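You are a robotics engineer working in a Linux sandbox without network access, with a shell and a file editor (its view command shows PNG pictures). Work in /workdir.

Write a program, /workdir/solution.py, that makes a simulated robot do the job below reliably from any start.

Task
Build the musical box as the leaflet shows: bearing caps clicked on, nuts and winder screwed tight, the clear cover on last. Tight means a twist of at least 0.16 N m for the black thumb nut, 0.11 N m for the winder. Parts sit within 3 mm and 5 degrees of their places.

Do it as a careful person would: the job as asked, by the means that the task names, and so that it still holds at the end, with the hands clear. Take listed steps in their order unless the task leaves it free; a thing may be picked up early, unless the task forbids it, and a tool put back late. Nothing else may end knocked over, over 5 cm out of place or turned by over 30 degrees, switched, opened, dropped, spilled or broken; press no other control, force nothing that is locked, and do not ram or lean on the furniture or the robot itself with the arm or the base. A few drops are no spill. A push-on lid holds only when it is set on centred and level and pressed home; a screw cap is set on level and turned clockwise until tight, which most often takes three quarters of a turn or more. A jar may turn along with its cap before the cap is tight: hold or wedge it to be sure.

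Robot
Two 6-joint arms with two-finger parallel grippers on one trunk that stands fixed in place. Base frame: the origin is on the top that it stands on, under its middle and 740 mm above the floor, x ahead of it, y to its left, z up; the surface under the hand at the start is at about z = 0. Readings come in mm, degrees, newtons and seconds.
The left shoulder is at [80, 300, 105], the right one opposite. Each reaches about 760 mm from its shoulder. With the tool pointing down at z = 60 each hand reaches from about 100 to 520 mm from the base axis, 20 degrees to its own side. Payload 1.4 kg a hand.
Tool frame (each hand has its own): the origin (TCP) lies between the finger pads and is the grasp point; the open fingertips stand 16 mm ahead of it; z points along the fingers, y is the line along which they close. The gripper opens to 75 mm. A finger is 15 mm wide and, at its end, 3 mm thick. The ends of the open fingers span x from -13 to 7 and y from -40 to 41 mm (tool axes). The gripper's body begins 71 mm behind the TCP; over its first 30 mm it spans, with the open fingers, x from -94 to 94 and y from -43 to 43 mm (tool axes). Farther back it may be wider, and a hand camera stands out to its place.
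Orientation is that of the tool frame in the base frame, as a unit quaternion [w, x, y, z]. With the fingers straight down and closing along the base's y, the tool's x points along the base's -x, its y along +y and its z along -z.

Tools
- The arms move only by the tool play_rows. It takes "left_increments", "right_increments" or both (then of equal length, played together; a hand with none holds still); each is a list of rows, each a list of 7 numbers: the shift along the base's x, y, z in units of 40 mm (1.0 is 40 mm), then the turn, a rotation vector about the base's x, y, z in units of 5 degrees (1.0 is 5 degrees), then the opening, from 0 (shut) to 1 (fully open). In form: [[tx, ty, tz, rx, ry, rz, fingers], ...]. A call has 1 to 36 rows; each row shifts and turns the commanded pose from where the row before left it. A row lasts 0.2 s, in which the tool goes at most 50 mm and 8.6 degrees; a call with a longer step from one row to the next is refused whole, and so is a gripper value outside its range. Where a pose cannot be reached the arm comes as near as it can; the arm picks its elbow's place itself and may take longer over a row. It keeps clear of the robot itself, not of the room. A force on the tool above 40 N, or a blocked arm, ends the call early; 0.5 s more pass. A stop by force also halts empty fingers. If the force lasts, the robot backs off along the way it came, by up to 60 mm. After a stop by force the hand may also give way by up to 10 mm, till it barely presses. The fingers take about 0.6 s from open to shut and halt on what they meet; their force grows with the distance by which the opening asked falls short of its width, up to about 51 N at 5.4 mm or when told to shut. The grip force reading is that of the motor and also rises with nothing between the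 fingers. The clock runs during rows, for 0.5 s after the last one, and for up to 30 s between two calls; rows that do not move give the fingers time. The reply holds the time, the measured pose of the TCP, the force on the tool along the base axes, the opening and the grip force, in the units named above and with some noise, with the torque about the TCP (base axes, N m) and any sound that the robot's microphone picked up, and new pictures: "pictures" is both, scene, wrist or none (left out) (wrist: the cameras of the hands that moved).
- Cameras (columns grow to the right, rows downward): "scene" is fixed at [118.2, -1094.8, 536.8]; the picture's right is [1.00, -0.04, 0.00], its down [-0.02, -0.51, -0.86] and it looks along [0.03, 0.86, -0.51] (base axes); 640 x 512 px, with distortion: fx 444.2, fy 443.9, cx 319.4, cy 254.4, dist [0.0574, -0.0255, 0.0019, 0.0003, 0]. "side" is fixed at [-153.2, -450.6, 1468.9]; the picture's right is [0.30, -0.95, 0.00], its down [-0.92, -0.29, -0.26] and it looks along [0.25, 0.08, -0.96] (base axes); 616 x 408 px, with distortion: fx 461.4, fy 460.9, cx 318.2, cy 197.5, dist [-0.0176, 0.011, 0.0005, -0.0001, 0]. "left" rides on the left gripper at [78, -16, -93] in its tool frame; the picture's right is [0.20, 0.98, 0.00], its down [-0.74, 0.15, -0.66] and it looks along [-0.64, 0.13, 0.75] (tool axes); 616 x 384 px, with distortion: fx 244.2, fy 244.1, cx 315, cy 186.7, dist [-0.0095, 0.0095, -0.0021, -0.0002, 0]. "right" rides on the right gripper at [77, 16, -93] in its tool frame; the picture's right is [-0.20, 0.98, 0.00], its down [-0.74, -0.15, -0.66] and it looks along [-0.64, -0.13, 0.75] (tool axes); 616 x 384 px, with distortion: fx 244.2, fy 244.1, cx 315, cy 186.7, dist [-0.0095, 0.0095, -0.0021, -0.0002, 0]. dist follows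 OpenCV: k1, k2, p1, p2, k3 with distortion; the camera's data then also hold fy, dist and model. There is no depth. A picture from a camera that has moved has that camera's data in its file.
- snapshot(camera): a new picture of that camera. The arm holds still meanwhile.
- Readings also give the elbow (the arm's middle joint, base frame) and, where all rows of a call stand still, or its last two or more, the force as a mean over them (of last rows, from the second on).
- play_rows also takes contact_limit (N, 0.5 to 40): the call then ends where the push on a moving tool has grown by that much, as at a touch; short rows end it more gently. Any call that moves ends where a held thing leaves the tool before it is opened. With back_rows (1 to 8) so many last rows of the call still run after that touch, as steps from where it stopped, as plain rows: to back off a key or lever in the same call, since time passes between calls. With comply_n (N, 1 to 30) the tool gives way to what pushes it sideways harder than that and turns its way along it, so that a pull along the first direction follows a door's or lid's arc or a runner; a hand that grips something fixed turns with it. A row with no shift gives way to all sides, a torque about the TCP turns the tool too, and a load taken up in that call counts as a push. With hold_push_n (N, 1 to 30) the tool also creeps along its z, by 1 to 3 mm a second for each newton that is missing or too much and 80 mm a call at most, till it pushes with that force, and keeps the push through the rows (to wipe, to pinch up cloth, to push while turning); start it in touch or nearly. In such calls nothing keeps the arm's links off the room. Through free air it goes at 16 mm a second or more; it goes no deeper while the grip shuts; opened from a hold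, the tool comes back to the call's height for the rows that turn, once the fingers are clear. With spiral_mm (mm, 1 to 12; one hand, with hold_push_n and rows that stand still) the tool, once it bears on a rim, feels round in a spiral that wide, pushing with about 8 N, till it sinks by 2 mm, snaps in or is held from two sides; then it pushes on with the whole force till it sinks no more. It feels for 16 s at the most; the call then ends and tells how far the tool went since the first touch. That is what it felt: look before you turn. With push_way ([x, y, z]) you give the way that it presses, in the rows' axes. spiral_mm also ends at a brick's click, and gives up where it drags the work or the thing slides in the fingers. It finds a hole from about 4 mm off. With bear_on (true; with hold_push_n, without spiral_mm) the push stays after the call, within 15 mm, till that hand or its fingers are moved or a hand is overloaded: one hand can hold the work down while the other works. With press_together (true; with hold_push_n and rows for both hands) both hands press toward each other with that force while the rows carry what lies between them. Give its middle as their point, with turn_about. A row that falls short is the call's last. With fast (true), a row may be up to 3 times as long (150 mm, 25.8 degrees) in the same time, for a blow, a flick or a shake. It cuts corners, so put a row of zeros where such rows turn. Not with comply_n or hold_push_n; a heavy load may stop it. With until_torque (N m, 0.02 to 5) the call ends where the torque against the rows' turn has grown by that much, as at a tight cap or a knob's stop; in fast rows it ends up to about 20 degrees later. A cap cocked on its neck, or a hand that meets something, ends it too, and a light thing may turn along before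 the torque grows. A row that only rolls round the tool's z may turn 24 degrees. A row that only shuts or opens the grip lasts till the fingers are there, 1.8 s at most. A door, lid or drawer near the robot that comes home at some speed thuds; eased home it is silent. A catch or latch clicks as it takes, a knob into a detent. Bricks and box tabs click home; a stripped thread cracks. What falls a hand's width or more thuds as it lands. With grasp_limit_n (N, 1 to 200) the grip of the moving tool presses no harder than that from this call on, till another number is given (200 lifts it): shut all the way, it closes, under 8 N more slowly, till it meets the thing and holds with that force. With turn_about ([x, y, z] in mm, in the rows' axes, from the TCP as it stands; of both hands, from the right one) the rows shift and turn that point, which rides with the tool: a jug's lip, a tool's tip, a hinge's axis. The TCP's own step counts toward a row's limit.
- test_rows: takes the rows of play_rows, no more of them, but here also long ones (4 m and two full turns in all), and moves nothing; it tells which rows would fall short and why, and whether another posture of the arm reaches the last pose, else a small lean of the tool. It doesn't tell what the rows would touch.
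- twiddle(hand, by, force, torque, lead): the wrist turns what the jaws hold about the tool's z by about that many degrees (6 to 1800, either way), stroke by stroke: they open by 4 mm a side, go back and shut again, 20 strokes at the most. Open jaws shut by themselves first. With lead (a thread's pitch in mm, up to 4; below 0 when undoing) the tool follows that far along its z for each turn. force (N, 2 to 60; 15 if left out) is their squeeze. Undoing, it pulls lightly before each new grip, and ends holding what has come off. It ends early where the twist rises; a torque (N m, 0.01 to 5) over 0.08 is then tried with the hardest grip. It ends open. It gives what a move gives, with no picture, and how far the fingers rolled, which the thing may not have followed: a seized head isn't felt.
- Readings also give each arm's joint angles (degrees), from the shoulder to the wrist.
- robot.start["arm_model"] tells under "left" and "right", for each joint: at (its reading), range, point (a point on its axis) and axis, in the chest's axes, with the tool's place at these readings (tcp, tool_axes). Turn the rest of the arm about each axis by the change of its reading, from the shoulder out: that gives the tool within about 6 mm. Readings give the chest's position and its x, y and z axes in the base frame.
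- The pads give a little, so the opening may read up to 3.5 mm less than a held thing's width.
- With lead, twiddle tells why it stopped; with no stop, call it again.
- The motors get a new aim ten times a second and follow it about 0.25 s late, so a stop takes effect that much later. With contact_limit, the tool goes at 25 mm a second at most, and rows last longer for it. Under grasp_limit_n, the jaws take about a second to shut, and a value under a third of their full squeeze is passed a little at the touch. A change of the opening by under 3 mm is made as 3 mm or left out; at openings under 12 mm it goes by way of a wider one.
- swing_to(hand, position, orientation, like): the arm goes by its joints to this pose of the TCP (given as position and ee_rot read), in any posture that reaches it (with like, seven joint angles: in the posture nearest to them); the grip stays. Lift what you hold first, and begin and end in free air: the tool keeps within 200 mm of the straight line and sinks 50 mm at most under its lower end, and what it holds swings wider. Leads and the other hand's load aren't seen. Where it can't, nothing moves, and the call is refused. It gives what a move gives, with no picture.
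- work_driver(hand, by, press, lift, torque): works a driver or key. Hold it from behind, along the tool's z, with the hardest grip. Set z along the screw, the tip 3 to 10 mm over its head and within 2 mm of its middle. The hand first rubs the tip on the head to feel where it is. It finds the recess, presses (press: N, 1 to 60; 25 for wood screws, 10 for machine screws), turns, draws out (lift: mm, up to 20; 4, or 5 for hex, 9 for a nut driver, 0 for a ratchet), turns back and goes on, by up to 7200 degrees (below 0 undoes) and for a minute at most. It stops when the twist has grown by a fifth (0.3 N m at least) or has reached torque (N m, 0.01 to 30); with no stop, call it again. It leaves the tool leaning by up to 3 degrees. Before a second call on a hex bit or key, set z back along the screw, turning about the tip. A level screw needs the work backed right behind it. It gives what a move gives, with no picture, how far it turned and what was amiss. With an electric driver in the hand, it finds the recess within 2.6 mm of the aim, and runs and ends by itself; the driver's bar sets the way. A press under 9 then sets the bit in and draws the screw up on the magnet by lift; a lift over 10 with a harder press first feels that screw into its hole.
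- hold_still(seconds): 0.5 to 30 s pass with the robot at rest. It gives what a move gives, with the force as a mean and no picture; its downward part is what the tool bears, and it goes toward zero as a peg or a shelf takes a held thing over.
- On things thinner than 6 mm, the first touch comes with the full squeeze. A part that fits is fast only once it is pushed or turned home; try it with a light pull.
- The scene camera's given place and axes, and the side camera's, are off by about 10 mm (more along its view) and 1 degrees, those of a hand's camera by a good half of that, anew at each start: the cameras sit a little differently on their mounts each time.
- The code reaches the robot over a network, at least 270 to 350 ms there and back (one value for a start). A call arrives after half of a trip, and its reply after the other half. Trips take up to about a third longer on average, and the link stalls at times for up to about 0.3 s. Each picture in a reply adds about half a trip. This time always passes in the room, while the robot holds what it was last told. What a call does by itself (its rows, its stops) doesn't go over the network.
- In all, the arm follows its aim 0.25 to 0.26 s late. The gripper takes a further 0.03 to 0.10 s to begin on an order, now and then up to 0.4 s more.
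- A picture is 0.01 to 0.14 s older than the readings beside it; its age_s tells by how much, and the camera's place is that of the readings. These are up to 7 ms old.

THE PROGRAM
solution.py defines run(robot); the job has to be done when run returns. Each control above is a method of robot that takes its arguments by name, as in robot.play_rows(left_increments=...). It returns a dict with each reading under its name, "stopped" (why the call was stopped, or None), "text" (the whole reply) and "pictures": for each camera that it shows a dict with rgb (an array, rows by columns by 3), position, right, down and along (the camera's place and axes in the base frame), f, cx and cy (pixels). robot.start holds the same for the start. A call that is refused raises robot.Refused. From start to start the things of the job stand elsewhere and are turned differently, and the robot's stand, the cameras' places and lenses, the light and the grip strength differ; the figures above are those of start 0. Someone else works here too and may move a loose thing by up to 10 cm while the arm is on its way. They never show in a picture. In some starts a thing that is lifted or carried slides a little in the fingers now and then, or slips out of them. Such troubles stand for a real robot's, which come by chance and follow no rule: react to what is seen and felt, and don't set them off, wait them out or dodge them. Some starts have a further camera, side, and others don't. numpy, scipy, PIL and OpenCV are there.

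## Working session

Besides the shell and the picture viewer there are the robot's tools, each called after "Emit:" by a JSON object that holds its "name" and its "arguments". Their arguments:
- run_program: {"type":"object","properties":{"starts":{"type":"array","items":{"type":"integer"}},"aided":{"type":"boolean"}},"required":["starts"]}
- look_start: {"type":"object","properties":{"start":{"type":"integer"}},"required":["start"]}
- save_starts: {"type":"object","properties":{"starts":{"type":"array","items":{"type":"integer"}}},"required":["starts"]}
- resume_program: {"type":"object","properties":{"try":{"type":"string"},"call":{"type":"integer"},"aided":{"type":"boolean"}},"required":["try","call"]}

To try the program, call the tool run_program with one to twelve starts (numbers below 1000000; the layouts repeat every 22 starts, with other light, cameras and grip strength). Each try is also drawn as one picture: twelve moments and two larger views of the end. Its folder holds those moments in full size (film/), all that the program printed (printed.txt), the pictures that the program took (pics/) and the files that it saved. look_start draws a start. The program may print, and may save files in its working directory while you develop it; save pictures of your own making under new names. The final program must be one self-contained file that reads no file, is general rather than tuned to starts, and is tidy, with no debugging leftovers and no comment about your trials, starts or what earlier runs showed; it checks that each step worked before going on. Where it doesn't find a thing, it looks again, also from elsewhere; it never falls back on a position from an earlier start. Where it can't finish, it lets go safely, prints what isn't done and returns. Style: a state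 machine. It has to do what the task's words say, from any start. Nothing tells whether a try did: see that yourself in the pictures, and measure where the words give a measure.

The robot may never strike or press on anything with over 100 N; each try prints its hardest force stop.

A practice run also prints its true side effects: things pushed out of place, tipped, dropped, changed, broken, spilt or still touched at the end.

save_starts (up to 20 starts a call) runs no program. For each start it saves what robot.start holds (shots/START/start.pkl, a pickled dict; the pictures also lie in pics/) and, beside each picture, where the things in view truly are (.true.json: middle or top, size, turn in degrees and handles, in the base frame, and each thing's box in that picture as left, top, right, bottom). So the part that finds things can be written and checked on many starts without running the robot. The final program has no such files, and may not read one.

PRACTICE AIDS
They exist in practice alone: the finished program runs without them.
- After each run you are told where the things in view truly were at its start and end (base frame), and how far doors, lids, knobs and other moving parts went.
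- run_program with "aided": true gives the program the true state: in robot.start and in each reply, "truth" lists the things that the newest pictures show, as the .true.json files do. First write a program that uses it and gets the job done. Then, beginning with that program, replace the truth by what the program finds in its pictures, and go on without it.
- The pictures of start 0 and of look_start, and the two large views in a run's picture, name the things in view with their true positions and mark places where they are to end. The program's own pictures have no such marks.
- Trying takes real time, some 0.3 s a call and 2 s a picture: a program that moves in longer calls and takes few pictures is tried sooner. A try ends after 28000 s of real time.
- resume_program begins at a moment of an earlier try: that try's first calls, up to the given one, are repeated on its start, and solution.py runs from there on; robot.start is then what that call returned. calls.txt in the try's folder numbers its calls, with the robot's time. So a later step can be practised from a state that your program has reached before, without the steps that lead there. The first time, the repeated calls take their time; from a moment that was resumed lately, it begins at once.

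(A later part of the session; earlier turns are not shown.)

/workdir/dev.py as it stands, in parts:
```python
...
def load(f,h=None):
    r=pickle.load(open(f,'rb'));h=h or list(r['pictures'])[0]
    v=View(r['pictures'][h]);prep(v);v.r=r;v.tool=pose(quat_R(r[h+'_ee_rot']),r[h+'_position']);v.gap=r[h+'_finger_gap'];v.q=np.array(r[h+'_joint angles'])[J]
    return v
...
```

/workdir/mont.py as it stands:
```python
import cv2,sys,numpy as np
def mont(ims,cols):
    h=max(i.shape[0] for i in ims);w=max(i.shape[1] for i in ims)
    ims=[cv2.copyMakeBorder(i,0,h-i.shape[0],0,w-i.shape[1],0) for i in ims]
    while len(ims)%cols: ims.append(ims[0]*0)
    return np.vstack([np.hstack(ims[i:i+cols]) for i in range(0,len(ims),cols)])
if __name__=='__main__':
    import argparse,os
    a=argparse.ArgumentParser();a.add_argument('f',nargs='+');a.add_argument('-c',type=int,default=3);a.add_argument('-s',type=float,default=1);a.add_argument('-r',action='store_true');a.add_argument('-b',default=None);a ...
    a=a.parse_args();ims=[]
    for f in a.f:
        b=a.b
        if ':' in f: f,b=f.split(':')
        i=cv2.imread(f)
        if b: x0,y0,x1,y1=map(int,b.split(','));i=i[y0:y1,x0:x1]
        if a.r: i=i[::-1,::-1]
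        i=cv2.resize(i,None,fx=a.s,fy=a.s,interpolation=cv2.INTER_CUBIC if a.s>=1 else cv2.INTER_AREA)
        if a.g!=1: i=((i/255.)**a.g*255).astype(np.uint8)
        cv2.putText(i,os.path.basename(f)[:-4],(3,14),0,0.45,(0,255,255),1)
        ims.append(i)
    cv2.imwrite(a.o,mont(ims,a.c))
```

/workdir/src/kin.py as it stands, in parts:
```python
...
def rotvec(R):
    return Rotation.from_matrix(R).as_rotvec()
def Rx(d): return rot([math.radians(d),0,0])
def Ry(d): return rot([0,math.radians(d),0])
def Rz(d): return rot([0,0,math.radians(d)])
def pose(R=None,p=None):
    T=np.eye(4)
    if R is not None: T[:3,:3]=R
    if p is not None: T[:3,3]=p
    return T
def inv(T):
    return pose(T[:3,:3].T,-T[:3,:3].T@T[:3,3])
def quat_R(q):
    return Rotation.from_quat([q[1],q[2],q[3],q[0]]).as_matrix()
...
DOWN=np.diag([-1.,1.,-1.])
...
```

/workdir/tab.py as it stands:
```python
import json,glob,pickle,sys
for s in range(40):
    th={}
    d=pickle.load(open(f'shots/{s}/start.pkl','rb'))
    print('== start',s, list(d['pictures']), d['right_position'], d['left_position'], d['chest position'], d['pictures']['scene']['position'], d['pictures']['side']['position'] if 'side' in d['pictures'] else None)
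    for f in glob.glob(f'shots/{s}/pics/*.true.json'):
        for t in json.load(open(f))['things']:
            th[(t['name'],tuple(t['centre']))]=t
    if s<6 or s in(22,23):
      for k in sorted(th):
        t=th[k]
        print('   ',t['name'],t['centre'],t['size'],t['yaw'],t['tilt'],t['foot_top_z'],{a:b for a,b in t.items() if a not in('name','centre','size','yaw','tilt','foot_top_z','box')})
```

```bash
cd /workdir; cat > t11.py <<'E'
exec(open('dev.py').read())
import glob
from scipy.optimize import least_squares
s=pickle.load(open('shots/0/start.pkl','rb'))
print(s['arm_model']['right']);print(s['arm_model']['left']['range'])
for n in (5,17,30):
    t=pickle.load(open(f'shots/{n}/start.pkl','rb'));print(t['chest position'],t['arm_model']['right']['point'],t['right_position'],t['left_position'])
D=[]
for f in glob.glob('runs/00[67]*/*.pkl'):
    r=pickle.load(open(f,'rb'))
    for h,sg in(('right',1),('left',-1)):
        M=np.diag([1,sg,1,1.]);D.append((np.array(r[h+'_joint angles'])[J],M@pose(quat_R(r[h+'_ee_rot']),r[h+'_position'])@M))
def fk(q,c):
    T=pose(Rz(q[0]),[c[0],-c[1],c[2]])@pose(Ry(q[1]),[c[3],0,0])@pose(Ry(q[2]),[0,0,c[4]])@pose(Ry(q[3]),[c[5],0,c[6]])@pose(Rx(90-q[4]),[c[7],0,c[8]])
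    return T@pose(DOWN@Rz(q[5]),[0,0,-c[9]])@pose(None,[c[10],c[11],0])
def fk(q,c):
    T=pose(Rz(q[0]),[c[0],-c[1],c[2]])@pose(Ry(q[1]),[c[3],0,0])@pose(Ry(q[2]),[0,0,c[4]])@pose(Ry(q[3]-180),[c[5],0,c[6]])@pose(Rx(90-q[4]),[c[7],0,c[8]])
    return T@pose(DOWN@Rz(q[5]),[0,0,-c[9]])@pose(None,[c[10],c[11],0])
c0=np.array([60,300,105,20,264,60,245,0,-73.8,166.5,43.5,0])
def res(c): return np.concatenate([np.r_[(inv(T)@fk(q,c))[:3,3],100*rotvec((inv(T)@fk(q,c))[:3,:3])] for q,T in D])
print(np.abs(res(c0)).reshape(-1,6).max(0))
o=least_squares(res,c0);print(o.x,o.fun.reshape(-1,6).std(0),np.abs(o.fun).reshape(-1,6).max(0))
E
python t11.py
```

```text
{'at': [0.19, 24.93, 0.0, 72.72, 82.09, 89.88, 0.67], 'range': [[-148.0, 173.0], [-88.0, 118.0], [0.0, 0.0], [2.0, 175.0], [-88.0, 88.0], [2.0, 178.0], [-118.0, 118.0]], 'point': [[60.0, -300.0, -40.9], [80.0, -299.9, 0.0], [80.0, -299.9, 0.0], [191.3, -299.5, 239.4], [442.1, -298.7, 266.3], [481.9, -298.6, 192.5], [442.6, -298.6, 157.0]], 'axis': [[0.0, 0.0, 1.0], [-0.0033, 1.0, 0.0], [0.0, 0.0, 0.0], [-0.0033, 1.0, 0.0], [-0.0033, 1.0, 0.0], [-1.0, -0.0033, -0.0047], [0.0047, 0.0022, -1.0]], 'slides': [False, False, False, False, False, False, False], 'tcp': [399.2, -298.0, 25.8], 'tool_axes': [[-1.0, 0.0084, -0.0046], [0.0084, 1.0, 0.0022], [0.0047, 0.0022, -1.0]]}
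[[-148.0, 173.0], [-88.0, 118.0], [0.0, 0.0], [2.0, 175.0], [-88.0, 88.0], [2.0, 178.0], [-118.0, 118.0]]
[-0.1, 0.0, 105.2] [[60.0, -300.0, -40.9], [64.1, -319.6, 0.0], [64.1, -319.6, 0.0], [79.6, -394.2, 252.8], [130.9, -640.7, 266.9], [139.0, -679.9, 193.2], [130.8, -641.5, 157.6]] [86.2, -642.2, 131.9] [397.8, 297.6, 131.8]
[0.1, 0.1, 105.0] [[60.0, -300.0, -40.9], [80.0, -299.9, 0.0], [80.0, -299.9, 0.0], [191.3, -299.5, 239.4], [442.1, -298.7, 266.2], [481.8, -298.6, 192.3], [442.4, -298.6, 156.9]] [398.7, -297.8, 130.9] [397.2, 297.7, 132.1]
[-0.0, 0.1, 105.1] [[60.0, -300.0, -40.9], [80.0, -299.9, 0.0], [80.0, -299.9, 0.0], [191.1, -299.4, 239.5], [441.9, -298.4, 266.3], [481.7, -298.2, 192.5], [442.4, -298.3, 157.0]] [398.9, -298.0, 130.8] [397.0, 297.6, 131.9]
[ 96.49 101.72 119.55   0.3    0.28   0.25]
[ 60.07 299.94 104.87  19.9  264.23 -59.8  245.35  -0.17 -73.92 166.12  43.94   0.1 ] [0.21 0.23 0.17 0.1  0.12 0.08] [0.64 0.71 0.47 0.3  0.28 0.25]
```

```bash
cd /workdir; mkdir -p old; mv t?.py t1?.py tab.py old/; cat > src/a_geom.py <<'E'
import math

import cv2
import numpy as np
from scipy.spatial import ConvexHull
from scipy.spatial.transform import Rotation

# ---------------------------------------------------------------- geometry (mm, degrees)

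X, Y, Z = np.eye(3)
DOWN = np.diag([-1.0, 1.0, -1.0])


def spin(vector):
    return Rotation.from_rotvec(np.asarray(vector, float), degrees=True).as_matrix()


def spin_of(R):
    return Rotation.from_matrix(R).as_rotvec(degrees=True)


def about(axis, angle):
    c, s = math.cos(math.radians(angle)), math.sin(math.radians(angle))
    i, j = (axis + 1) % 3, (axis + 2) % 3
    R = np.eye(3)
    R[i, i], R[i, j], R[j, i], R[j, j] = c, -s, s, c
    return R


def pose(R=None, p=(0, 0, 0)):
    T = np.eye(4)
    T[:3, 3] = p
    if R is not None:
        T[:3, :3] = R
    return T


def shift(x=0.0, y=0.0, z=0.0):
    return pose(None, (x, y, z))


def flat(x, y, z, yaw):
    return pose(about(2, yaw), (x, y, z))


def inv(T):
    return pose(T[:3, :3].T, -T[:3, :3].T @ T[:3, 3])


def apply(T, points):
    return np.asarray(points, float) @ T[:3, :3].T + T[:3, 3]


def twist(six):
    return pose(spin(six[3:]), six[:3])


def twist_of(T):
    return np.r_[T[:3, 3], spin_of(T[:3, :3])]


def adjoint(T):
    """Carries a small twist from the frame T into the frame that T is given in."""
    A = np.zeros((6, 6))
    A[:3, :3] = A[3:, 3:] = T[:3, :3]
    A[:3, 3:] = np.cross(T[:3, 3], T[:3, :3].T).T * math.pi / 180
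    return A


def bearing(v):
    return math.degrees(math.atan2(v[1], v[0]))


def wrap(angle):
    return (angle + 180) % 360 - 180


def angle_between(a, b):
    return math.degrees(math.atan2(np.linalg.norm(np.cross(a, b)), np.dot(a, b)))


def facing(yaw, pitch=0.0):
    """Tool axes: camera behind when looking along yaw, fingers leaning forward by pitch."""
    return about(2, yaw) @ about(1, -pitch) @ DOWN


# ---------------------------------------------------------------- kinematics

JOINT_RANGE = np.array([[-148, 173], [-88, 118], [2, 175], [-88, 88], [2, 178], [-118, 118]], float)
COLUMN = np.array([60.0, -300.0, 105.0])
SHOULDER, UPPER_ARM, FOREARM, WRIST, HAND = 20.0, 264.0, (-60.0, 0.0, 245.0), 74.0, (-44.0, 0.0, -166.0)


def mirrored(T, side):
    """The left arm (side -1) is the mirror image of the right one (side 1)."""
    m = np.array([1.0, side, 1.0, 1.0])
    return T * np.outer(m, m)


def links(q, side):
    """The frames behind the six joints, and the tool's."""
    steps = [pose(about(2, q[0]), COLUMN), pose(about(1, q[1]), (SHOULDER, 0, 0)), pose(about(1, q[2]), (0, 0, UPPER_ARM)),
             pose(about(1, q[3] - 180), FOREARM), pose(about(0, 90 - q[4]), (0, 0, -WRIST)), pose(about(2, -q[5])),
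             pose(DOWN, HAND)]
    frames, T = [], np.eye(4)
    for step in steps:
        T = T @ step
        frames.append(mirrored(T, side))
    return frames


def joints_for(T, side):
    """The joint angles that put the tool at T, or None if it is too far or too near."""
    T = mirrored(T, side)
    wrist = T[:3, 3] + T[:3, :3] @ (HAND[0], 0, HAND[2]) - COLUMN
    q0 = bearing(wrist)
    R = about(2, -q0) @ T[:3, :3]
    swing = math.degrees(math.asin(np.clip(R[1, 2], -1, 1)))
    pitch = math.atan2(R[0, 2], -R[2, 2])
    r = math.hypot(wrist[0], wrist[1]) - SHOULDER - WRIST * math.sin(pitch)
    h = wrist[2] + WRIST * math.cos(pitch)
    forearm = math.hypot(FOREARM[0], FOREARM[2])
    c = (r * r + h * h - UPPER_ARM ** 2 - forearm ** 2) / (2 * UPPER_ARM * forearm)
    if abs(c) > 1:
        return None
    bend = math.acos(c)
    q1 = 90 - math.degrees(math.atan2(h, r) + math.atan2(forearm * math.sin(bend), UPPER_ARM + forearm * c))
    q2 = math.degrees(bend + math.atan2(-FOREARM[0], FOREARM[2]))
    roll = (about(1, -math.degrees(pitch)) @ about(0, swing) @ DOWN).T @ R
    return np.array([q0, q1, q2, wrap(180 - q1 - q2 - math.degrees(pitch)), 90 - swing, bearing(roll[:, 0])])


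def leeway(q):
    """Degrees that the joints have left to their nearest limit."""
    return -99.0 if q is None else float(np.minimum(q - JOINT_RANGE[:, 0], JOINT_RANGE[:, 1] - q).min())
E
cat > exp1.py <<'E'
import pickle,os
class H:
    def __init__(s,robot,name):
        s.robot=robot;s.name=name;s.side=1 if name=='right' else -1;s.grip=1.0;s.n=0;s.update(robot.start)
    def update(s,r):
        n=s.name;w,x,y,z=r[n+'_ee_rot'];s.T=pose(Rotation.from_quat([x,y,z,w]).as_matrix(),r[n+'_position']);s.q=np.array(r[n+'_joint angles'])[[0,1,3,4,5,6]]
    def go(s,q,tag=None,rest=1):
        qs=[s.q+(q-s.q)*t for t in np.linspace(0,1,41)];Ts=[links(a,s.side)[-1] for a in qs]
        c=np.r_[0,np.cumsum([max(np.linalg.norm(b[:3,3]-a[:3,3])/45,np.linalg.norm(spin_of(b[:3,:3]@a[:3,:3].T))/8) for a,b in zip(Ts,Ts[1:])])]
        n=max(1,math.ceil(c[-1]));Ts=[links(s.q+(q-s.q)*t,s.side)[-1] for t in np.interp(np.linspace(0,c[-1],n+1),c,np.linspace(0,1,41))]
        rows=[[*map(float,(b[:3,3]-a[:3,3])/40),*map(float,spin_of(b[:3,:3]@a[:3,:3].T)/5),s.grip] for a,b in zip(Ts,Ts[1:])]+[[0]*6+[s.grip]]*rest
        q0=s.q
        while rows:
            r=s.robot.play_rows(**{s.name+'_increments':rows[:36]},**({'pictures':'wrist'} if tag and len(rows)<=36 else {}));rows=rows[36:]
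        s.update(r);LOG.append((s.name,q0,q,s.q,r['stopped'],r[s.name+'_ft_force']))
        if r['stopped']: print(s.name,r['stopped'],q.round())
        if tag: s.n+=1;pickle.dump(r,open(f'{s.name}_{tag}{s.n:02d}.pkl','wb'))
    def polar(s,az,r,z,pitch=0):
        return joints_for(pose(facing(az,pitch),[60+r*math.cos(math.radians(az)),-300+r*math.sin(math.radians(az)),z]),1)
LOG=[]
def run(robot):
    n=int(os.getcwd().split('start')[-1]);rng=np.random.default_rng(n)
    R,L=H(robot,'right'),H(robot,'left')
    full=n in(0,1,2,10,14,21)
    if full:
        for h in(R,L):
            for g in(.6,.35,.15,0):
                h.grip=g;h.go(h.q.copy(),'gap',3)
    R.grip=L.grip=0
    L.go(L.polar(-30,200,170))
    for az,r,z in[(-100,140,170),(-50,140,170),(0,140,170),(50,140,170),(100,140,170),(70,330,135),(40,330,135),(5,330,135),(-35,330,135)]:
        R.go(R.polar(az,r,z),'survey')
    if full:
        B={0:(275,-160),1:(275,140),2:(275,40),10:(275,90),14:(275,-60),21:(225,90)}[n]
        for h,o in((R,L),(L,R)):
            o.go(o.polar(-30,200,170));k=0
            for _ in range(4000):
                yaw=rng.uniform(-180,180);F=facing(yaw,rng.uniform(-15,35))@about(0,rng.uniform(-15,15))
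                p=np.array([B[0]+rng.uniform(-30,30),B[1]+rng.uniform(-70,70),rng.uniform(115,150)])
                T=pose(F,p);c=apply(T,[77,0,-93]);d=np.array([*B,35])-c
                q=joints_for(T,h.side)
                if leeway(q)<6 or angle_between(d,F@[-.45,0,.9])>25: continue
                if k==0: h.go(np.r_[q[0],h.q[1:]])
                h.go(q,'base');k+=1
                if k==5:
                    for sg in(1,-1):
                        h.go(q+sg*np.array([4,-3,3,4,5,5]),rest=0);h.go(q,'base')
                if k==9: break
            h.go(np.r_[h.q[0],h.polar(0,200,170)[1:]])
    pickle.dump(LOG,open('log.pkl','wb'))
E
cat src/a_geom.py exp1.py > solution.py; python - <<'E'
exec(open('/workdir/solution.py').read())
import pickle
for h,sg in(('left',-1),('right',1)):
  for f in('runs/006_start0/right012.pkl','runs/007_start1/left001.pkl'):
    r=pickle.load(open(f,'rb'));q=np.array(r[h+'_joint angles'])[[0,1,3,4,5,6]];T=links(q,sg)[-1];print(T[:3,3].round(1),r[h+'_position'],(joints_for(T,sg)-q).round(3))
for a in [(-100,140,170),(70,330,135),(-30,200,170)]: print(H.polar(None,*a).round())
E
```

```text
[399.  298.2 125. ] [399.1, 297.9, 124.9] [-0.  0. -0. -0.  0. -0.]
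[260.4 100.3 149.6] [260.3, 100.2, 149.4] [ 0.  0.  0.  0.  0. -0.]
[ 275.2 -170.3  100.2] [275.0, -170.0, 100.0] [ 0.  0.  0. -0.  0.  0.]
[277.6 -99.9 200.9] [277.7, -99.9, 200.6] [0. 0. 0. 0. 0. 0.]
[-100.  -18.  110.   89.   90.    0.]
[70. 23. 75. 82. 90.  0.]
[-30.  -5. 100.  86.  90.   0.]
```

```bash
cd /workdir; sed -i 's/def polar(s,az,r,z,pitch=0)/def polar(s,az,r,z,pitch=4)/' exp1.py; cat src/a_geom.py exp1.py > solution.py
```

```text
(no output)
```

Emit:
{"name": "run_program", "arguments": {"starts": [0,1,2,10,14,21,3,4,5,9,13,20]}}

```text
start 0: the program ran to its end; ended at 130 s after 50 calls; force stops 0; side effects: none; picture: runs/008_start0/film.png
truly, at the start (base frame, mm): pinned cylinder middle [12.0, -473.0, 15.0], turned -144.0 degrees; steel comb middle [375.0, -400.0, 17.0], turned -90.0 degrees; copper clamp bar middle [436.0, -400.0, 16.0], turned -90.0 degrees; spring barrel middle [143.0, -504.0, 11.0], turned 92.0 degrees; governor wheel middle [359.0, -519.0, 9.0], turned 63.0 degrees; air brake middle [383.0, -308.0, 12.0], turned -179.0 degrees; clear cover middle [442.0, -123.0, 50.0], turned -89.0 degrees; bearing cap middle [300.0, -350.0, 5.0], turned -164.0 degrees; bearing cap middle [303.0, -402.0, 5.0], turned 122.0 degrees; black thumb nut middle [74.0, -601.0, 7.0], turned 31.0 degrees; black thumb nut middle [477.0, -471.0, 7.0], turned 171.0 degrees; winder middle [391.0, -599.0, 6.0], turned -48.0 degrees; front strip middle [403.0, 310.0, 12.0], turned -90.0 degrees; fall board middle [447.0, 310.0, 15.0], turned -90.0 degrees; black piano key middle [358.0, 285.0, 15.0], turned -180.0 degrees; black piano key middle [316.0, 285.0, 15.0], turned -180.0 degrees
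truly, at the end (base frame, mm): pinned cylinder middle [12.0, -473.0, 15.0], turned -144.0 degrees; steel comb middle [375.0, -400.0, 17.0], turned -90.0 degrees; copper clamp bar middle [436.0, -400.0, 16.0], turned -90.0 degrees; spring barrel middle [143.0, -504.0, 11.0], turned 92.0 degrees; governor wheel middle [359.0, -519.0, 9.0], turned 63.0 degrees; air brake middle [383.0, -308.0, 12.0], turned -179.0 degrees; clear cover middle [442.0, -123.0, 50.0], turned -89.0 degrees; bearing cap middle [300.0, -350.0, 5.0], turned -164.0 degrees; bearing cap middle [303.0, -402.0, 5.0], turned 122.0 degrees; black thumb nut middle [74.0, -601.0, 7.0], turned 31.0 degrees; black thumb nut middle [477.0, -471.0, 7.0], turned 171.0 degrees; winder middle [391.0, -599.0, 6.0], turned -48.0 degrees; cylinder rest middle [220.0, -400.0, 7.0], turned -90.0 degrees; key block middle [255.0, 138.0, 29.0], turned -90.0 degrees; black piano key middle [190.0, 285.0, 15.0], turned -180.0 degrees; comb rest middle [395.0, -400.0, 7.0], turned -90.0 degrees

start 1: the program ran to its end; ended at 130 s after 50 calls; force stops 0; side effects: none; picture: runs/008_start1/film.png
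truly, at the start (base frame, mm): pinned cylinder middle [106.0, -73.0, 20.0], turned -73.0 degrees; steel comb middle [293.0, -117.0, 17.0], turned -95.0 degrees; copper clamp bar middle [353.0, -122.0, 16.0], turned -95.0 degrees; spring barrel middle [132.0, -248.0, 11.0], turned -88.0 degrees; governor wheel middle [429.0, -227.0, 9.0], turned -57.0 degrees; air brake middle [452.0, -37.0, 12.0], turned 20.0 degrees; clear cover middle [448.0, 140.0, 50.0], turned -90.0 degrees; bearing cap middle [329.0, -250.0, 5.0], turned 62.0 degrees; bearing cap middle [308.0, -30.0, 5.0], turned -81.0 degrees; black thumb nut middle [307.0, -203.0, 7.0], turned -46.0 degrees; black thumb nut middle [25.0, -142.0, 7.0], turned 6.0 degrees; winder middle [226.0, -223.0, 6.0], turned -151.0 degrees; key block middle [412.0, 438.0, 29.0], turned -90.0 degrees; key block middle [255.0, 438.0, 29.0], turned -90.0 degrees; musical box base middle [275.0, 140.0, 37.0], turned -90.0 degrees; comb rest middle [313.0, -118.0, 7.0], turned -95.0 degrees
truly, at the end (base frame, mm): pinned cylinder middle [106.0, -73.0, 20.0], turned -73.0 degrees; steel comb middle [293.0, -117.0, 17.0], turned -95.0 degrees; copper clamp bar middle [353.0, -122.0, 16.0], turned -95.0 degrees; spring barrel middle [132.0, -248.0, 11.0], turned -88.0 degrees; governor wheel middle [429.0, -227.0, 9.0], turned -57.0 degrees; air brake middle [452.0, -37.0, 12.0], turned 20.0 degrees; clear cover middle [448.0, 140.0, 50.0], turned -90.0 degrees; bearing cap middle [329.0, -250.0, 5.0], turned 62.0 degrees; bearing cap middle [308.0, -30.0, 5.0], turned -81.0 degrees; black thumb nut middle [307.0, -203.0, 7.0], turned -46.0 degrees; black thumb nut middle [25.0, -142.0, 7.0], turned 6.0 degrees;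 winder middle [226.0, -223.0, 6.0], turned -151.0 degrees; musical box base middle [275.0, 140.0, 37.0], turned -90.0 degrees; key block middle [255.0, 438.0, 29.0], turned -90.0 degrees; key block middle [412.0, 438.0, 29.0], turned -90.0 degrees; comb rest middle [313.0, -118.0, 7.0], turned -95.0 degrees

start 2: the program ran to its end; ended at 135 s after 50 calls; force stops 0; side effects: none; picture: runs/008_start2/film.png
truly, at the start (base frame, mm): pinned cylinder middle [219.0, -239.0, 20.0], turned -80.0 degrees; steel comb middle [298.0, -180.0, 17.0], turned -87.0 degrees; copper clamp bar middle [359.0, -177.0, 16.0], turned -87.0 degrees; spring barrel middle [193.0, -391.0, 11.0], turned 109.0 degrees; governor wheel middle [151.0, -307.0, 9.0], turned 44.0 degrees; air brake middle [432.0, -316.0, 12.0], turned -121.0 degrees; clear cover middle [441.0, 49.0, 50.0], turned -88.0 degrees; bearing cap middle [294.0, -384.0, 5.0], turned -23.0 degrees; bearing cap middle [446.0, -236.0, 5.0], turned -75.0 degrees; black thumb nut middle [329.0, -290.0, 7.0], turned 158.0 degrees; black thumb nut middle [420.0, -181.0, 7.0], turned -65.0 degrees; winder middle [119.0, -125.0, 6.0], turned -134.0 degrees; key block middle [412.0, 338.0, 29.0], turned -90.0 degrees; key block middle [255.0, 338.0, 29.0], turned -90.0 degrees; comb rest middle [318.0, -179.0, 7.0], turned -87.0 degrees; black piano key middle [358.0, 485.0, 15.0], turned -180.0 degrees
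truly, at the end (base frame, mm): pinned cylinder middle [219.0, -239.0, 20.0], turned -80.0 degrees; steel comb middle [298.0, -180.0, 17.0], turned -87.0 degrees; copper clamp bar middle [359.0, -177.0, 16.0], turned -87.0 degrees; spring barrel middle [193.0, -391.0, 11.0], turned 109.0 degrees; governor wheel middle [151.0, -307.0, 9.0], turned 44.0 degrees; air brake middle [432.0, -316.0, 12.0], turned -121.0 degrees; clear cover middle [441.0, 49.0, 50.0], turned -88.0 degrees; bearing cap middle [294.0, -384.0, 5.0], turned -23.0 degrees; bearing cap middle [446.0, -236.0, 5.0], turned -75.0 degrees; black thumb nut middle [329.0, -290.0, 7.0], turned 158.0 degrees; black thumb nut middle [420.0, -181.0, 7.0], turned -65.0 degrees; winder middle [119.0, -125.0, 6.0], turned -134.0 degrees; musical box base middle [275.0, 40.0, 37.0], turned -90.0 degrees; key block middle [255.0, 338.0, 29.0], turned -90.0 degrees; cylinder rest middle [220.0, -241.0, 7.0], turned -80.0 degrees; comb rest middle [318.0, -179.0, 7.0], turned -87.0 degrees

start 10: the program ran to its end; ended at 128 s after 50 calls; force stops 0; side effects: none; picture: runs/008_start10/film.png
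truly, at the start (base frame, mm): pinned cylinder middle [88.0, -112.0, 20.0], turned -88.0 degrees; steel comb middle [375.0, -150.0, 17.0], turned -90.0 degrees; copper clamp bar middle [436.0, -150.0, 16.0], turned -90.0 degrees; spring barrel middle [247.0, -197.0, 11.0], turned -47.0 degrees; governor wheel middle [397.0, -313.0, 9.0], turned -94.0 degrees; air brake middle [229.0, -85.0, 12.0], turned -150.0 degrees; clear cover middle [437.0, 92.0, 50.0], turned -89.0 degrees; bearing cap middle [160.0, -75.0, 5.0], turned -69.0 degrees; bearing cap middle [305.0, -295.0, 5.0], turned -65.0 degrees; black thumb nut middle [438.0, -67.0, 7.0], turned -155.0 degrees; black thumb nut middle [368.0, -370.0, 7.0], turned 76.0 degrees; winder middle [249.0, -270.0, 6.0], turned -49.0 degrees; key block middle [412.0, 388.0, 29.0], turned -90.0 degrees; comb rest middle [395.0, -150.0, 7.0], turned -90.0 degrees; key block middle [255.0, 388.0, 29.0], turned -90.0 degrees; black piano key middle [358.0, 535.0, 15.0], turned -180.0 degrees
truly, at the end (base frame, mm): pinned cylinder middle [88.0, -112.0, 20.0], turned -88.0 degrees; steel comb middle [375.0, -150.0, 17.0], turned -90.0 degrees; copper clamp bar middle [436.0, -150.0, 16.0], turned -90.0 degrees; spring barrel middle [247.0, -197.0, 11.0], turned -47.0 degrees; governor wheel middle [397.0, -313.0, 9.0], turned -94.0 degrees; air brake middle [229.0, -85.0, 12.0], turned -150.0 degrees; clear cover middle [437.0, 92.0, 50.0], turned -89.0 degrees; bearing cap middle [160.0, -75.0, 5.0], turned -69.0 degrees; bearing cap middle [305.0, -295.0, 5.0], turned -65.0 degrees; black thumb nut middle [438.0, -67.0, 7.0], turned -155.0 degrees; black thumb nut middle [368.0, -370.0, 7.0], turned 76.0 degrees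; winder middle [249.0, -270.0, 6.0], turned -49.0 degrees; musical box base middle [275.0, 90.0, 37.0], turned -90.0 degrees; key block middle [255.0, 388.0, 29.0], turned -90.0 degrees; cylinder rest middle [88.0, -114.0, 7.0], turned -88.0 degrees; comb rest middle [395.0, -150.0, 7.0], turned -90.0 degrees

start 14: the program ran to its end; ended at 132 s after 50 calls; force stops 0; side effects: none; picture: runs/008_start14/film.png
truly, at the start (base frame, mm): pinned cylinder middle [91.0, -474.0, 15.0], turned -107.0 degrees; steel comb middle [374.0, -316.0, 17.0], turned -97.0 degrees; copper clamp bar middle [435.0, -323.0, 16.0], turned -97.0 degrees; spring barrel middle [300.0, -241.0, 11.0], turned -2.0 degrees; governor wheel middle [426.0, -426.0, 9.0], turned -72.0 degrees; air brake middle [340.0, -458.0, 12.0], turned -27.0 degrees; clear cover middle [437.0, -89.0, 50.0], turned -90.0 degrees; bearing cap middle [485.0, -243.0, 5.0], turned 57.0 degrees; bearing cap middle [273.0, -508.0, 5.0], turned 24.0 degrees; black thumb nut middle [482.0, -297.0, 7.0], turned -128.0 degrees; black thumb nut middle [148.0, -215.0, 7.0], turned 19.0 degrees; winder middle [179.0, -450.0, 6.0], turned 27.0 degrees; key block middle [412.0, 238.0, 29.0], turned -90.0 degrees; comb rest middle [394.0, -318.0, 7.0], turned -97.0 degrees; black piano key middle [358.0, 385.0, 15.0], turned -180.0 degrees; black piano key middle [316.0, 385.0, 15.0], turned -180.0 degrees
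truly, at the end (base frame, mm): pinned cylinder middle [91.0, -474.0, 15.0], turned -107.0 degrees; steel comb middle [374.0, -316.0, 17.0], turned -97.0 degrees; copper clamp bar middle [435.0, -323.0, 16.0], turned -97.0 degrees; spring barrel middle [300.0, -241.0, 11.0], turned -2.0 degrees; governor wheel middle [426.0, -426.0, 9.0], turned -72.0 degrees; air brake middle [340.0, -458.0, 12.0], turned -27.0 degrees; clear cover middle [437.0, -89.0, 50.0], turned -90.0 degrees; bearing cap middle [485.0, -243.0, 5.0], turned 57.0 degrees; bearing cap middle [273.0, -508.0, 5.0], turned 24.0 degrees; black thumb nut middle [482.0, -297.0, 7.0], turned -128.0 degrees; black thumb nut middle [148.0, -215.0, 7.0], turned 19.0 degrees; winder middle [179.0, -450.0, 6.0], turned 27.0 degrees; cylinder rest middle [220.0, -300.0, 7.0], turned -90.0 degrees; key block middle [255.0, 238.0, 29.0], turned -90.0 degrees; comb rest middle [394.0, -318.0, 7.0], turned -97.0 degrees; musical box base middle [275.0, -60.0, 37.0], turned -90.0 degrees

start 21: the program ran to its end; ended at 127 s after 50 calls; force stops 0; side effects: none; picture: runs/008_start21/film.png
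truly, at the start (base frame, mm): pinned cylinder middle [22.0, -117.0, 18.0], turned 161.0 degrees; steel comb middle [369.0, -171.0, 17.0], turned -118.0 degrees; copper clamp bar middle [423.0, -200.0, 16.0], turned -118.0 degrees; spring barrel middle [264.0, -316.0, 11.0], turned -108.0 degrees; governor wheel middle [200.0, -243.0, 9.0], turned 55.0 degrees; air brake middle [226.0, -190.0, 12.0], turned 159.0 degrees; clear cover middle [386.0, 83.0, 50.0], turned -92.0 degrees; bearing cap middle [349.0, -291.0, 5.0], turned -123.0 degrees; bearing cap middle [197.0, -318.0, 5.0], turned 36.0 degrees; black thumb nut middle [234.0, -100.0, 7.0], turned 109.0 degrees; black thumb nut middle [324.0, -351.0, 7.0], turned -48.0 degrees; winder middle [182.0, -107.0, 6.0], turned 170.0 degrees; key block middle [362.0, 388.0, 29.0], turned -90.0 degrees; comb rest middle [386.0, -181.0, 7.0], turned -118.0 degrees; key block middle [205.0, 388.0, 29.0], turned -90.0 degrees; musical box leaflet middle [569.0, -110.0, 133.0], turned -90.0 degrees
truly, at the end (base frame, mm): pinned cylinder middle [22.0, -117.0, 18.0], turned 161.0 degrees; steel comb middle [369.0, -171.0, 17.0], turned -118.0 degrees; copper clamp bar middle [423.0, -200.0, 16.0], turned -118.0 degrees; spring barrel middle [264.0, -316.0, 11.0], turned -108.0 degrees; governor wheel middle [200.0, -243.0, 9.0], turned 55.0 degrees; air brake middle [226.0, -190.0, 12.0], turned 159.0 degrees; clear cover middle [386.0, 83.0, 50.0], turned -92.0 degrees; bearing cap middle [349.0, -291.0, 5.0], turned -123.0 degrees; bearing cap middle [197.0, -318.0, 5.0], turned 36.0 degrees; black thumb nut middle [234.0, -100.0, 7.0], turned 109.0 degrees; black thumb nut middle [324.0, -351.0, 7.0], turned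 -48.0 degrees; winder middle [182.0, -107.0, 6.0], turned 170.0 degrees; musical box base middle [225.0, 90.0, 37.0], turned -90.0 degrees; key block middle [205.0, 388.0, 29.0], turned -90.0 degrees; key block middle [362.0, 388.0, 29.0], turned -90.0 degrees; comb rest middle [386.0, -181.0, 7.0], turned -118.0 degrees

start 3: the program ran to its end; ended at 25 s after 10 calls; force stops 0; side effects: none; picture: runs/008_start3/film.png
truly, at the start (base frame, mm): pinned cylinder middle [113.0, 28.0, 15.0], turned -63.0 degrees; steel comb middle [375.0, -100.0, 17.0], turned -90.0 degrees; copper clamp bar middle [436.0, -100.0, 16.0], turned -90.0 degrees; spring barrel middle [116.0, -174.0, 11.0], turned 179.0 degrees; governor wheel middle [481.0, -119.0, 9.0], turned -49.0 degrees; air brake middle [355.0, -265.0, 12.0], turned -180.0 degrees; clear cover middle [441.0, 156.0, 50.0], turned -91.0 degrees; bearing cap middle [224.0, -206.0, 5.0], turned -132.0 degrees; bearing cap middle [320.0, -117.0, 5.0], turned -43.0 degrees; black thumb nut middle [321.0, -191.0, 7.0], turned 141.0 degrees; black thumb nut middle [300.0, -262.0, 7.0], turned 142.0 degrees; winder middle [437.0, -16.0, 6.0], turned -169.0 degrees; key block middle [412.0, 438.0, 29.0], turned -90.0 degrees; key block middle [255.0, 438.0, 29.0], turned -90.0 degrees; musical box base middle [275.0, 140.0, 37.0], turned -90.0 degrees; comb rest middle [395.0, -100.0, 7.0], turned -90.0 degrees
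truly, at the end (base frame, mm): pinned cylinder middle [113.0, 28.0, 15.0], turned -63.0 degrees; steel comb middle [375.0, -100.0, 17.0], turned -90.0 degrees; copper clamp bar middle [436.0, -100.0, 16.0], turned -90.0 degrees; spring barrel middle [116.0, -174.0, 11.0], turned 179.0 degrees; governor wheel middle [481.0, -119.0, 9.0], turned -49.0 degrees; air brake middle [355.0, -265.0, 12.0], turned -180.0 degrees; clear cover middle [441.0, 156.0, 50.0], turned -91.0 degrees; bearing cap middle [224.0, -206.0, 5.0], turned -132.0 degrees; bearing cap middle [320.0, -117.0, 5.0], turned -43.0 degrees; black thumb nut middle [321.0, -191.0, 7.0], turned 141.0 degrees; black thumb nut middle [300.0, -262.0, 7.0], turned 142.0 degrees; winder middle [437.0, -16.0, 6.0], turned -169.0 degrees; key block middle [255.0, 438.0, 29.0], turned -90.0 degrees; black piano key middle [232.0, 585.0, 15.0], turned -180.0 degrees; black piano key middle [190.0, 585.0, 15.0], turned -180.0 degrees; black piano key middle [274.0, 585.0, 15.0], turned -180.0 degrees

start 4: the program ran to its end; ended at 26 s after 10 calls; force stops 0; side effects: none; picture: runs/008_start4/film.png
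truly, at the start (base frame, mm): pinned cylinder middle [268.0, -85.0, 18.0], turned -49.0 degrees; steel comb middle [375.0, -100.0, 17.0], turned -90.0 degrees; copper clamp bar middle [436.0, -100.0, 16.0], turned -90.0 degrees; spring barrel middle [241.0, -248.0, 11.0], turned 40.0 degrees; governor wheel middle [155.0, -106.0, 9.0], turned 22.0 degrees; air brake middle [482.0, -17.0, 12.0], turned 91.0 degrees; clear cover middle [440.0, 137.0, 50.0], turned -92.0 degrees; bearing cap middle [234.0, -314.0, 5.0], turned -26.0 degrees; bearing cap middle [318.0, -259.0, 5.0], turned -56.0 degrees; black thumb nut middle [62.0, -61.0, 7.0], turned 37.0 degrees; black thumb nut middle [488.0, -108.0, 7.0], turned -19.0 degrees; winder middle [404.0, -190.0, 6.0], turned 161.0 degrees; key block middle [412.0, 438.0, 29.0], turned -90.0 degrees; key block middle [255.0, 438.0, 29.0], turned -90.0 degrees; musical box base middle [275.0, 140.0, 37.0], turned -90.0 degrees; comb rest middle [395.0, -100.0, 7.0], turned -90.0 degrees
truly, at the end (base frame, mm): pinned cylinder middle [268.0, -85.0, 18.0], turned -49.0 degrees; steel comb middle [375.0, -100.0, 17.0], turned -90.0 degrees; copper clamp bar middle [436.0, -100.0, 16.0], turned -90.0 degrees; spring barrel middle [241.0, -248.0, 11.0], turned 40.0 degrees; governor wheel middle [155.0, -106.0, 9.0], turned 22.0 degrees; air brake middle [482.0, -17.0, 12.0], turned 91.0 degrees; clear cover middle [440.0, 137.0, 50.0], turned -92.0 degrees; bearing cap middle [234.0, -314.0, 5.0], turned -26.0 degrees; bearing cap middle [318.0, -259.0, 5.0], turned -56.0 degrees; black thumb nut middle [62.0, -61.0, 7.0], turned 37.0 degrees; black thumb nut middle [488.0, -108.0, 7.0], turned -19.0 degrees; winder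 middle [404.0, -190.0, 6.0], turned 161.0 degrees; key block middle [255.0, 438.0, 29.0], turned -90.0 degrees; black piano key middle [232.0, 585.0, 15.0], turned -180.0 degrees; key block middle [412.0, 438.0, 29.0], turned -90.0 degrees; black piano key middle [274.0, 585.0, 15.0], turned -180.0 degrees

start 5: the program ran to its end; ended at 27 s after 10 calls; force stops 0; side effects: none; picture: runs/008_start5/film.png
truly, at the start (base frame, mm): pinned cylinder middle [314.0, -432.0, 15.0], turned 78.0 degrees; steel comb middle [429.0, -350.0, 17.0], turned -100.0 degrees; copper clamp bar middle [489.0, -360.0, 16.0], turned -100.0 degrees; spring barrel middle [165.0, -612.0, 11.0], turned -5.0 degrees; governor wheel middle [235.0, -501.0, 9.0], turned 169.0 degrees; air brake middle [452.0, -470.0, 12.0], turned 126.0 degrees; clear cover middle [448.0, -160.0, 50.0], turned -90.0 degrees; bearing cap middle [428.0, -550.0, 5.0], turned -15.0 degrees; bearing cap middle [152.0, -508.0, 5.0], turned 146.0 degrees; black thumb nut middle [355.0, -600.0, 7.0], turned 82.0 degrees; black thumb nut middle [302.0, -620.0, 7.0], turned 134.0 degrees; winder middle [141.0, -392.0, 6.0], turned 173.0 degrees; front strip middle [403.0, 310.0, 12.0], turned -90.0 degrees; fall board middle [447.0, 310.0, 15.0], turned -90.0 degrees; black piano key middle [358.0, 285.0, 15.0], turned -180.0 degrees; black piano key middle [316.0, 285.0, 15.0], turned -180.0 degrees
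truly, at the end (base frame, mm): pinned cylinder middle [314.0, -432.0, 15.0], turned 78.0 degrees; steel comb middle [429.0, -350.0, 17.0], turned -100.0 degrees; copper clamp bar middle [489.0, -360.0, 16.0], turned -100.0 degrees; spring barrel middle [165.0, -612.0, 11.0], turned -5.0 degrees; governor wheel middle [235.0, -501.0, 9.0], turned 169.0 degrees; air brake middle [452.0, -470.0, 12.0], turned 126.0 degrees; clear cover middle [448.0, -160.0, 50.0], turned -90.0 degrees; bearing cap middle [428.0, -550.0, 5.0], turned -15.0 degrees; bearing cap middle [152.0, -508.0, 5.0], turned 146.0 degrees; black thumb nut middle [355.0, -600.0, 7.0], turned 82.0 degrees; black thumb nut middle [302.0, -620.0, 7.0], turned 134.0 degrees; winder middle [141.0, -392.0, 6.0], turned 173.0 degrees; cylinder rest middle [220.0, -400.0, 7.0], turned -90.0 degrees; black piano key middle [232.0, 285.0, 15.0], turned -180.0 degrees; black piano key middle [190.0, 285.0, 15.0], turned -180.0 degrees; black piano key middle [274.0, 285.0, 15.0], turned -180.0 degrees

start 9: the program ran to its end; ended at 26 s after 10 calls; force stops 0; side effects: none; picture: runs/008_start9/film.png
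truly, at the start (base frame, mm): pinned cylinder middle [243.0, -31.0, 16.0], turned 3.0 degrees; steel comb middle [364.0, -110.0, 17.0], turned -87.0 degrees; copper clamp bar middle [425.0, -107.0, 16.0], turned -87.0 degrees; spring barrel middle [248.0, -221.0, 11.0], turned 67.0 degrees; governor wheel middle [7.0, -177.0, 9.0], turned 134.0 degrees; air brake middle [324.0, -272.0, 12.0], turned -44.0 degrees; clear cover middle [448.0, 140.0, 50.0], turned -90.0 degrees; bearing cap middle [472.0, -172.0, 5.0], turned -40.0 degrees; bearing cap middle [147.0, 26.0, 5.0], turned -161.0 degrees; black thumb nut middle [385.0, -270.0, 7.0], turned 46.0 degrees; black thumb nut middle [91.0, -6.0, 7.0], turned 103.0 degrees; winder middle [341.0, -215.0, 6.0], turned 121.0 degrees; key block middle [412.0, 438.0, 29.0], turned -90.0 degrees; key block middle [255.0, 438.0, 29.0], turned -90.0 degrees; comb rest middle [384.0, -109.0, 7.0], turned -87.0 degrees; musical box base middle [275.0, 140.0, 37.0], turned -90.0 degrees
truly, at the end (base frame, mm): pinned cylinder middle [243.0, -31.0, 16.0], turned 3.0 degrees; steel comb middle [364.0, -110.0, 17.0], turned -87.0 degrees; copper clamp bar middle [425.0, -107.0, 16.0], turned -87.0 degrees; spring barrel middle [248.0, -221.0, 11.0], turned 67.0 degrees; governor wheel middle [7.0, -177.0, 9.0], turned 134.0 degrees; air brake middle [324.0, -272.0, 12.0], turned -44.0 degrees; clear cover middle [448.0, 140.0, 50.0], turned -90.0 degrees; bearing cap middle [472.0, -172.0, 5.0], turned -40.0 degrees; bearing cap middle [147.0, 26.0, 5.0], turned -161.0 degrees; black thumb nut middle [385.0, -270.0, 7.0], turned 46.0 degrees; black thumb nut middle [91.0, -6.0, 7.0], turned 103.0 degrees; winder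 middle [341.0, -215.0, 6.0], turned 121.0 degrees; key block middle [255.0, 438.0, 29.0], turned -90.0 degrees; black piano key middle [232.0, 585.0, 15.0], turned -180.0 degrees; black piano key middle [190.0, 585.0, 15.0], turned -180.0 degrees; key block middle [412.0, 438.0, 29.0], turned -90.0 degrees

start 13: the program ran to its end; ended at 26 s after 10 calls; force stops 0; side effects: none; picture: runs/008_start13/film.png
truly, at the start (base frame, mm): pinned cylinder middle [89.0, -110.0, 15.0], turned 24.0 degrees; steel comb middle [325.0, -100.0, 17.0], turned -90.0 degrees; copper clamp bar middle [386.0, -100.0, 16.0], turned -90.0 degrees; spring barrel middle [339.0, -221.0, 11.0], turned 82.0 degrees; governor wheel middle [95.0, 62.0, 9.0], turned -27.0 degrees; air brake middle [438.0, -109.0, 12.0], turned -40.0 degrees; clear cover middle [398.0, 140.0, 50.0], turned -90.0 degrees; bearing cap middle [263.0, -174.0, 5.0], turned -18.0 degrees; bearing cap middle [412.0, -19.0, 5.0], turned 10.0 degrees; black thumb nut middle [137.0, -233.0, 7.0], turned -54.0 degrees; black thumb nut middle [282.0, -277.0, 7.0], turned -20.0 degrees; winder middle [249.0, -103.0, 6.0], turned -54.0 degrees; key block middle [362.0, 438.0, 29.0], turned -90.0 degrees; comb rest middle [345.0, -100.0, 7.0], turned -90.0 degrees; musical box base middle [225.0, 140.0, 37.0], turned -90.0 degrees; key block middle [205.0, 438.0, 29.0], turned -90.0 degrees
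truly, at the end (base frame, mm): pinned cylinder middle [89.0, -110.0, 15.0], turned 24.0 degrees; steel comb middle [325.0, -100.0, 17.0], turned -90.0 degrees; copper clamp bar middle [386.0, -100.0, 16.0], turned -90.0 degrees; spring barrel middle [339.0, -221.0, 11.0], turned 82.0 degrees; governor wheel middle [95.0, 62.0, 9.0], turned -27.0 degrees; air brake middle [438.0, -109.0, 12.0], turned -40.0 degrees; clear cover middle [398.0, 140.0, 50.0], turned -90.0 degrees; bearing cap middle [263.0, -174.0, 5.0], turned -18.0 degrees; bearing cap middle [412.0, -19.0, 5.0], turned 10.0 degrees; black thumb nut middle [137.0, -233.0, 7.0], turned -54.0 degrees; black thumb nut middle [282.0, -277.0, 7.0], turned -20.0 degrees; winder middle [249.0, -103.0, 6.0], turned -54.0 degrees; key block middle [205.0, 438.0, 29.0], turned -90.0 degrees; key block middle [362.0, 438.0, 29.0], turned -90.0 degrees; black piano key middle [224.0, 585.0, 15.0], turned -180.0 degrees; black piano key middle [266.0, 585.0, 15.0], turned -180.0 degrees

start 20: the program ran to its end; ended at 25 s after 10 calls; force stops 0; side effects: none; picture: runs/008_start20/film.png
truly, at the start (base frame, mm): pinned cylinder middle [62.0, -107.0, 18.0], turned 161.0 degrees; steel comb middle [313.0, -179.0, 17.0], turned -85.0 degrees; copper clamp bar middle [374.0, -173.0, 16.0], turned -85.0 degrees; spring barrel middle [227.0, -296.0, 11.0], turned -89.0 degrees; governor wheel middle [387.0, -318.0, 9.0], turned 157.0 degrees; air brake middle [425.0, -245.0, 12.0], turned 127.0 degrees; clear cover middle [448.0, 40.0, 50.0], turned -90.0 degrees; bearing cap middle [375.0, -375.0, 5.0], turned 16.0 degrees; bearing cap middle [188.0, -373.0, 5.0], turned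 27.0 degrees; black thumb nut middle [186.0, -217.0, 7.0], turned 136.0 degrees; black thumb nut middle [322.0, -294.0, 7.0], turned 59.0 degrees; winder middle [451.0, -159.0, 6.0], turned 51.0 degrees; key block middle [412.0, 338.0, 29.0], turned -90.0 degrees; key block middle [255.0, 338.0, 29.0], turned -90.0 degrees; comb rest middle [333.0, -177.0, 7.0], turned -85.0 degrees; black piano key middle [358.0, 485.0, 15.0], turned -180.0 degrees
truly, at the end (base frame, mm): pinned cylinder middle [62.0, -107.0, 18.0], turned 161.0 degrees; steel comb middle [313.0, -179.0, 17.0], turned -85.0 degrees; copper clamp bar middle [374.0, -173.0, 16.0], turned -85.0 degrees; spring barrel middle [227.0, -296.0, 11.0], turned -89.0 degrees; governor wheel middle [387.0, -318.0, 9.0], turned 157.0 degrees; air brake middle [425.0, -245.0, 12.0], turned 127.0 degrees; clear cover middle [448.0, 40.0, 50.0], turned -90.0 degrees; bearing cap middle [375.0, -375.0, 5.0], turned 16.0 degrees; bearing cap middle [188.0, -373.0, 5.0], turned 27.0 degrees; black thumb nut middle [186.0, -217.0, 7.0], turned 136.0 degrees; black thumb nut middle [322.0, -294.0, 7.0], turned 59.0 degrees; winder middle [451.0, -159.0, 6.0], turned 51.0 degrees; key block middle [255.0, 338.0, 29.0], turned -90.0 degrees; black piano key middle [232.0, 485.0, 15.0], turned -180.0 degrees; black piano key middle [274.0, 485.0, 15.0], turned -180.0 degrees; black piano key middle [190.0, 485.0, 15.0], turned -180.0 degrees
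```

```bash
ls /workdir/runs
```

```text
003_start1
004_start0
005_start22
006_start0
007_start1
007_start3
007_start4
008_start0
008_start1
008_start10
008_start13
008_start14
008_start2
008_start20
008_start21
008_start3
008_start4
008_start5
008_start9
```

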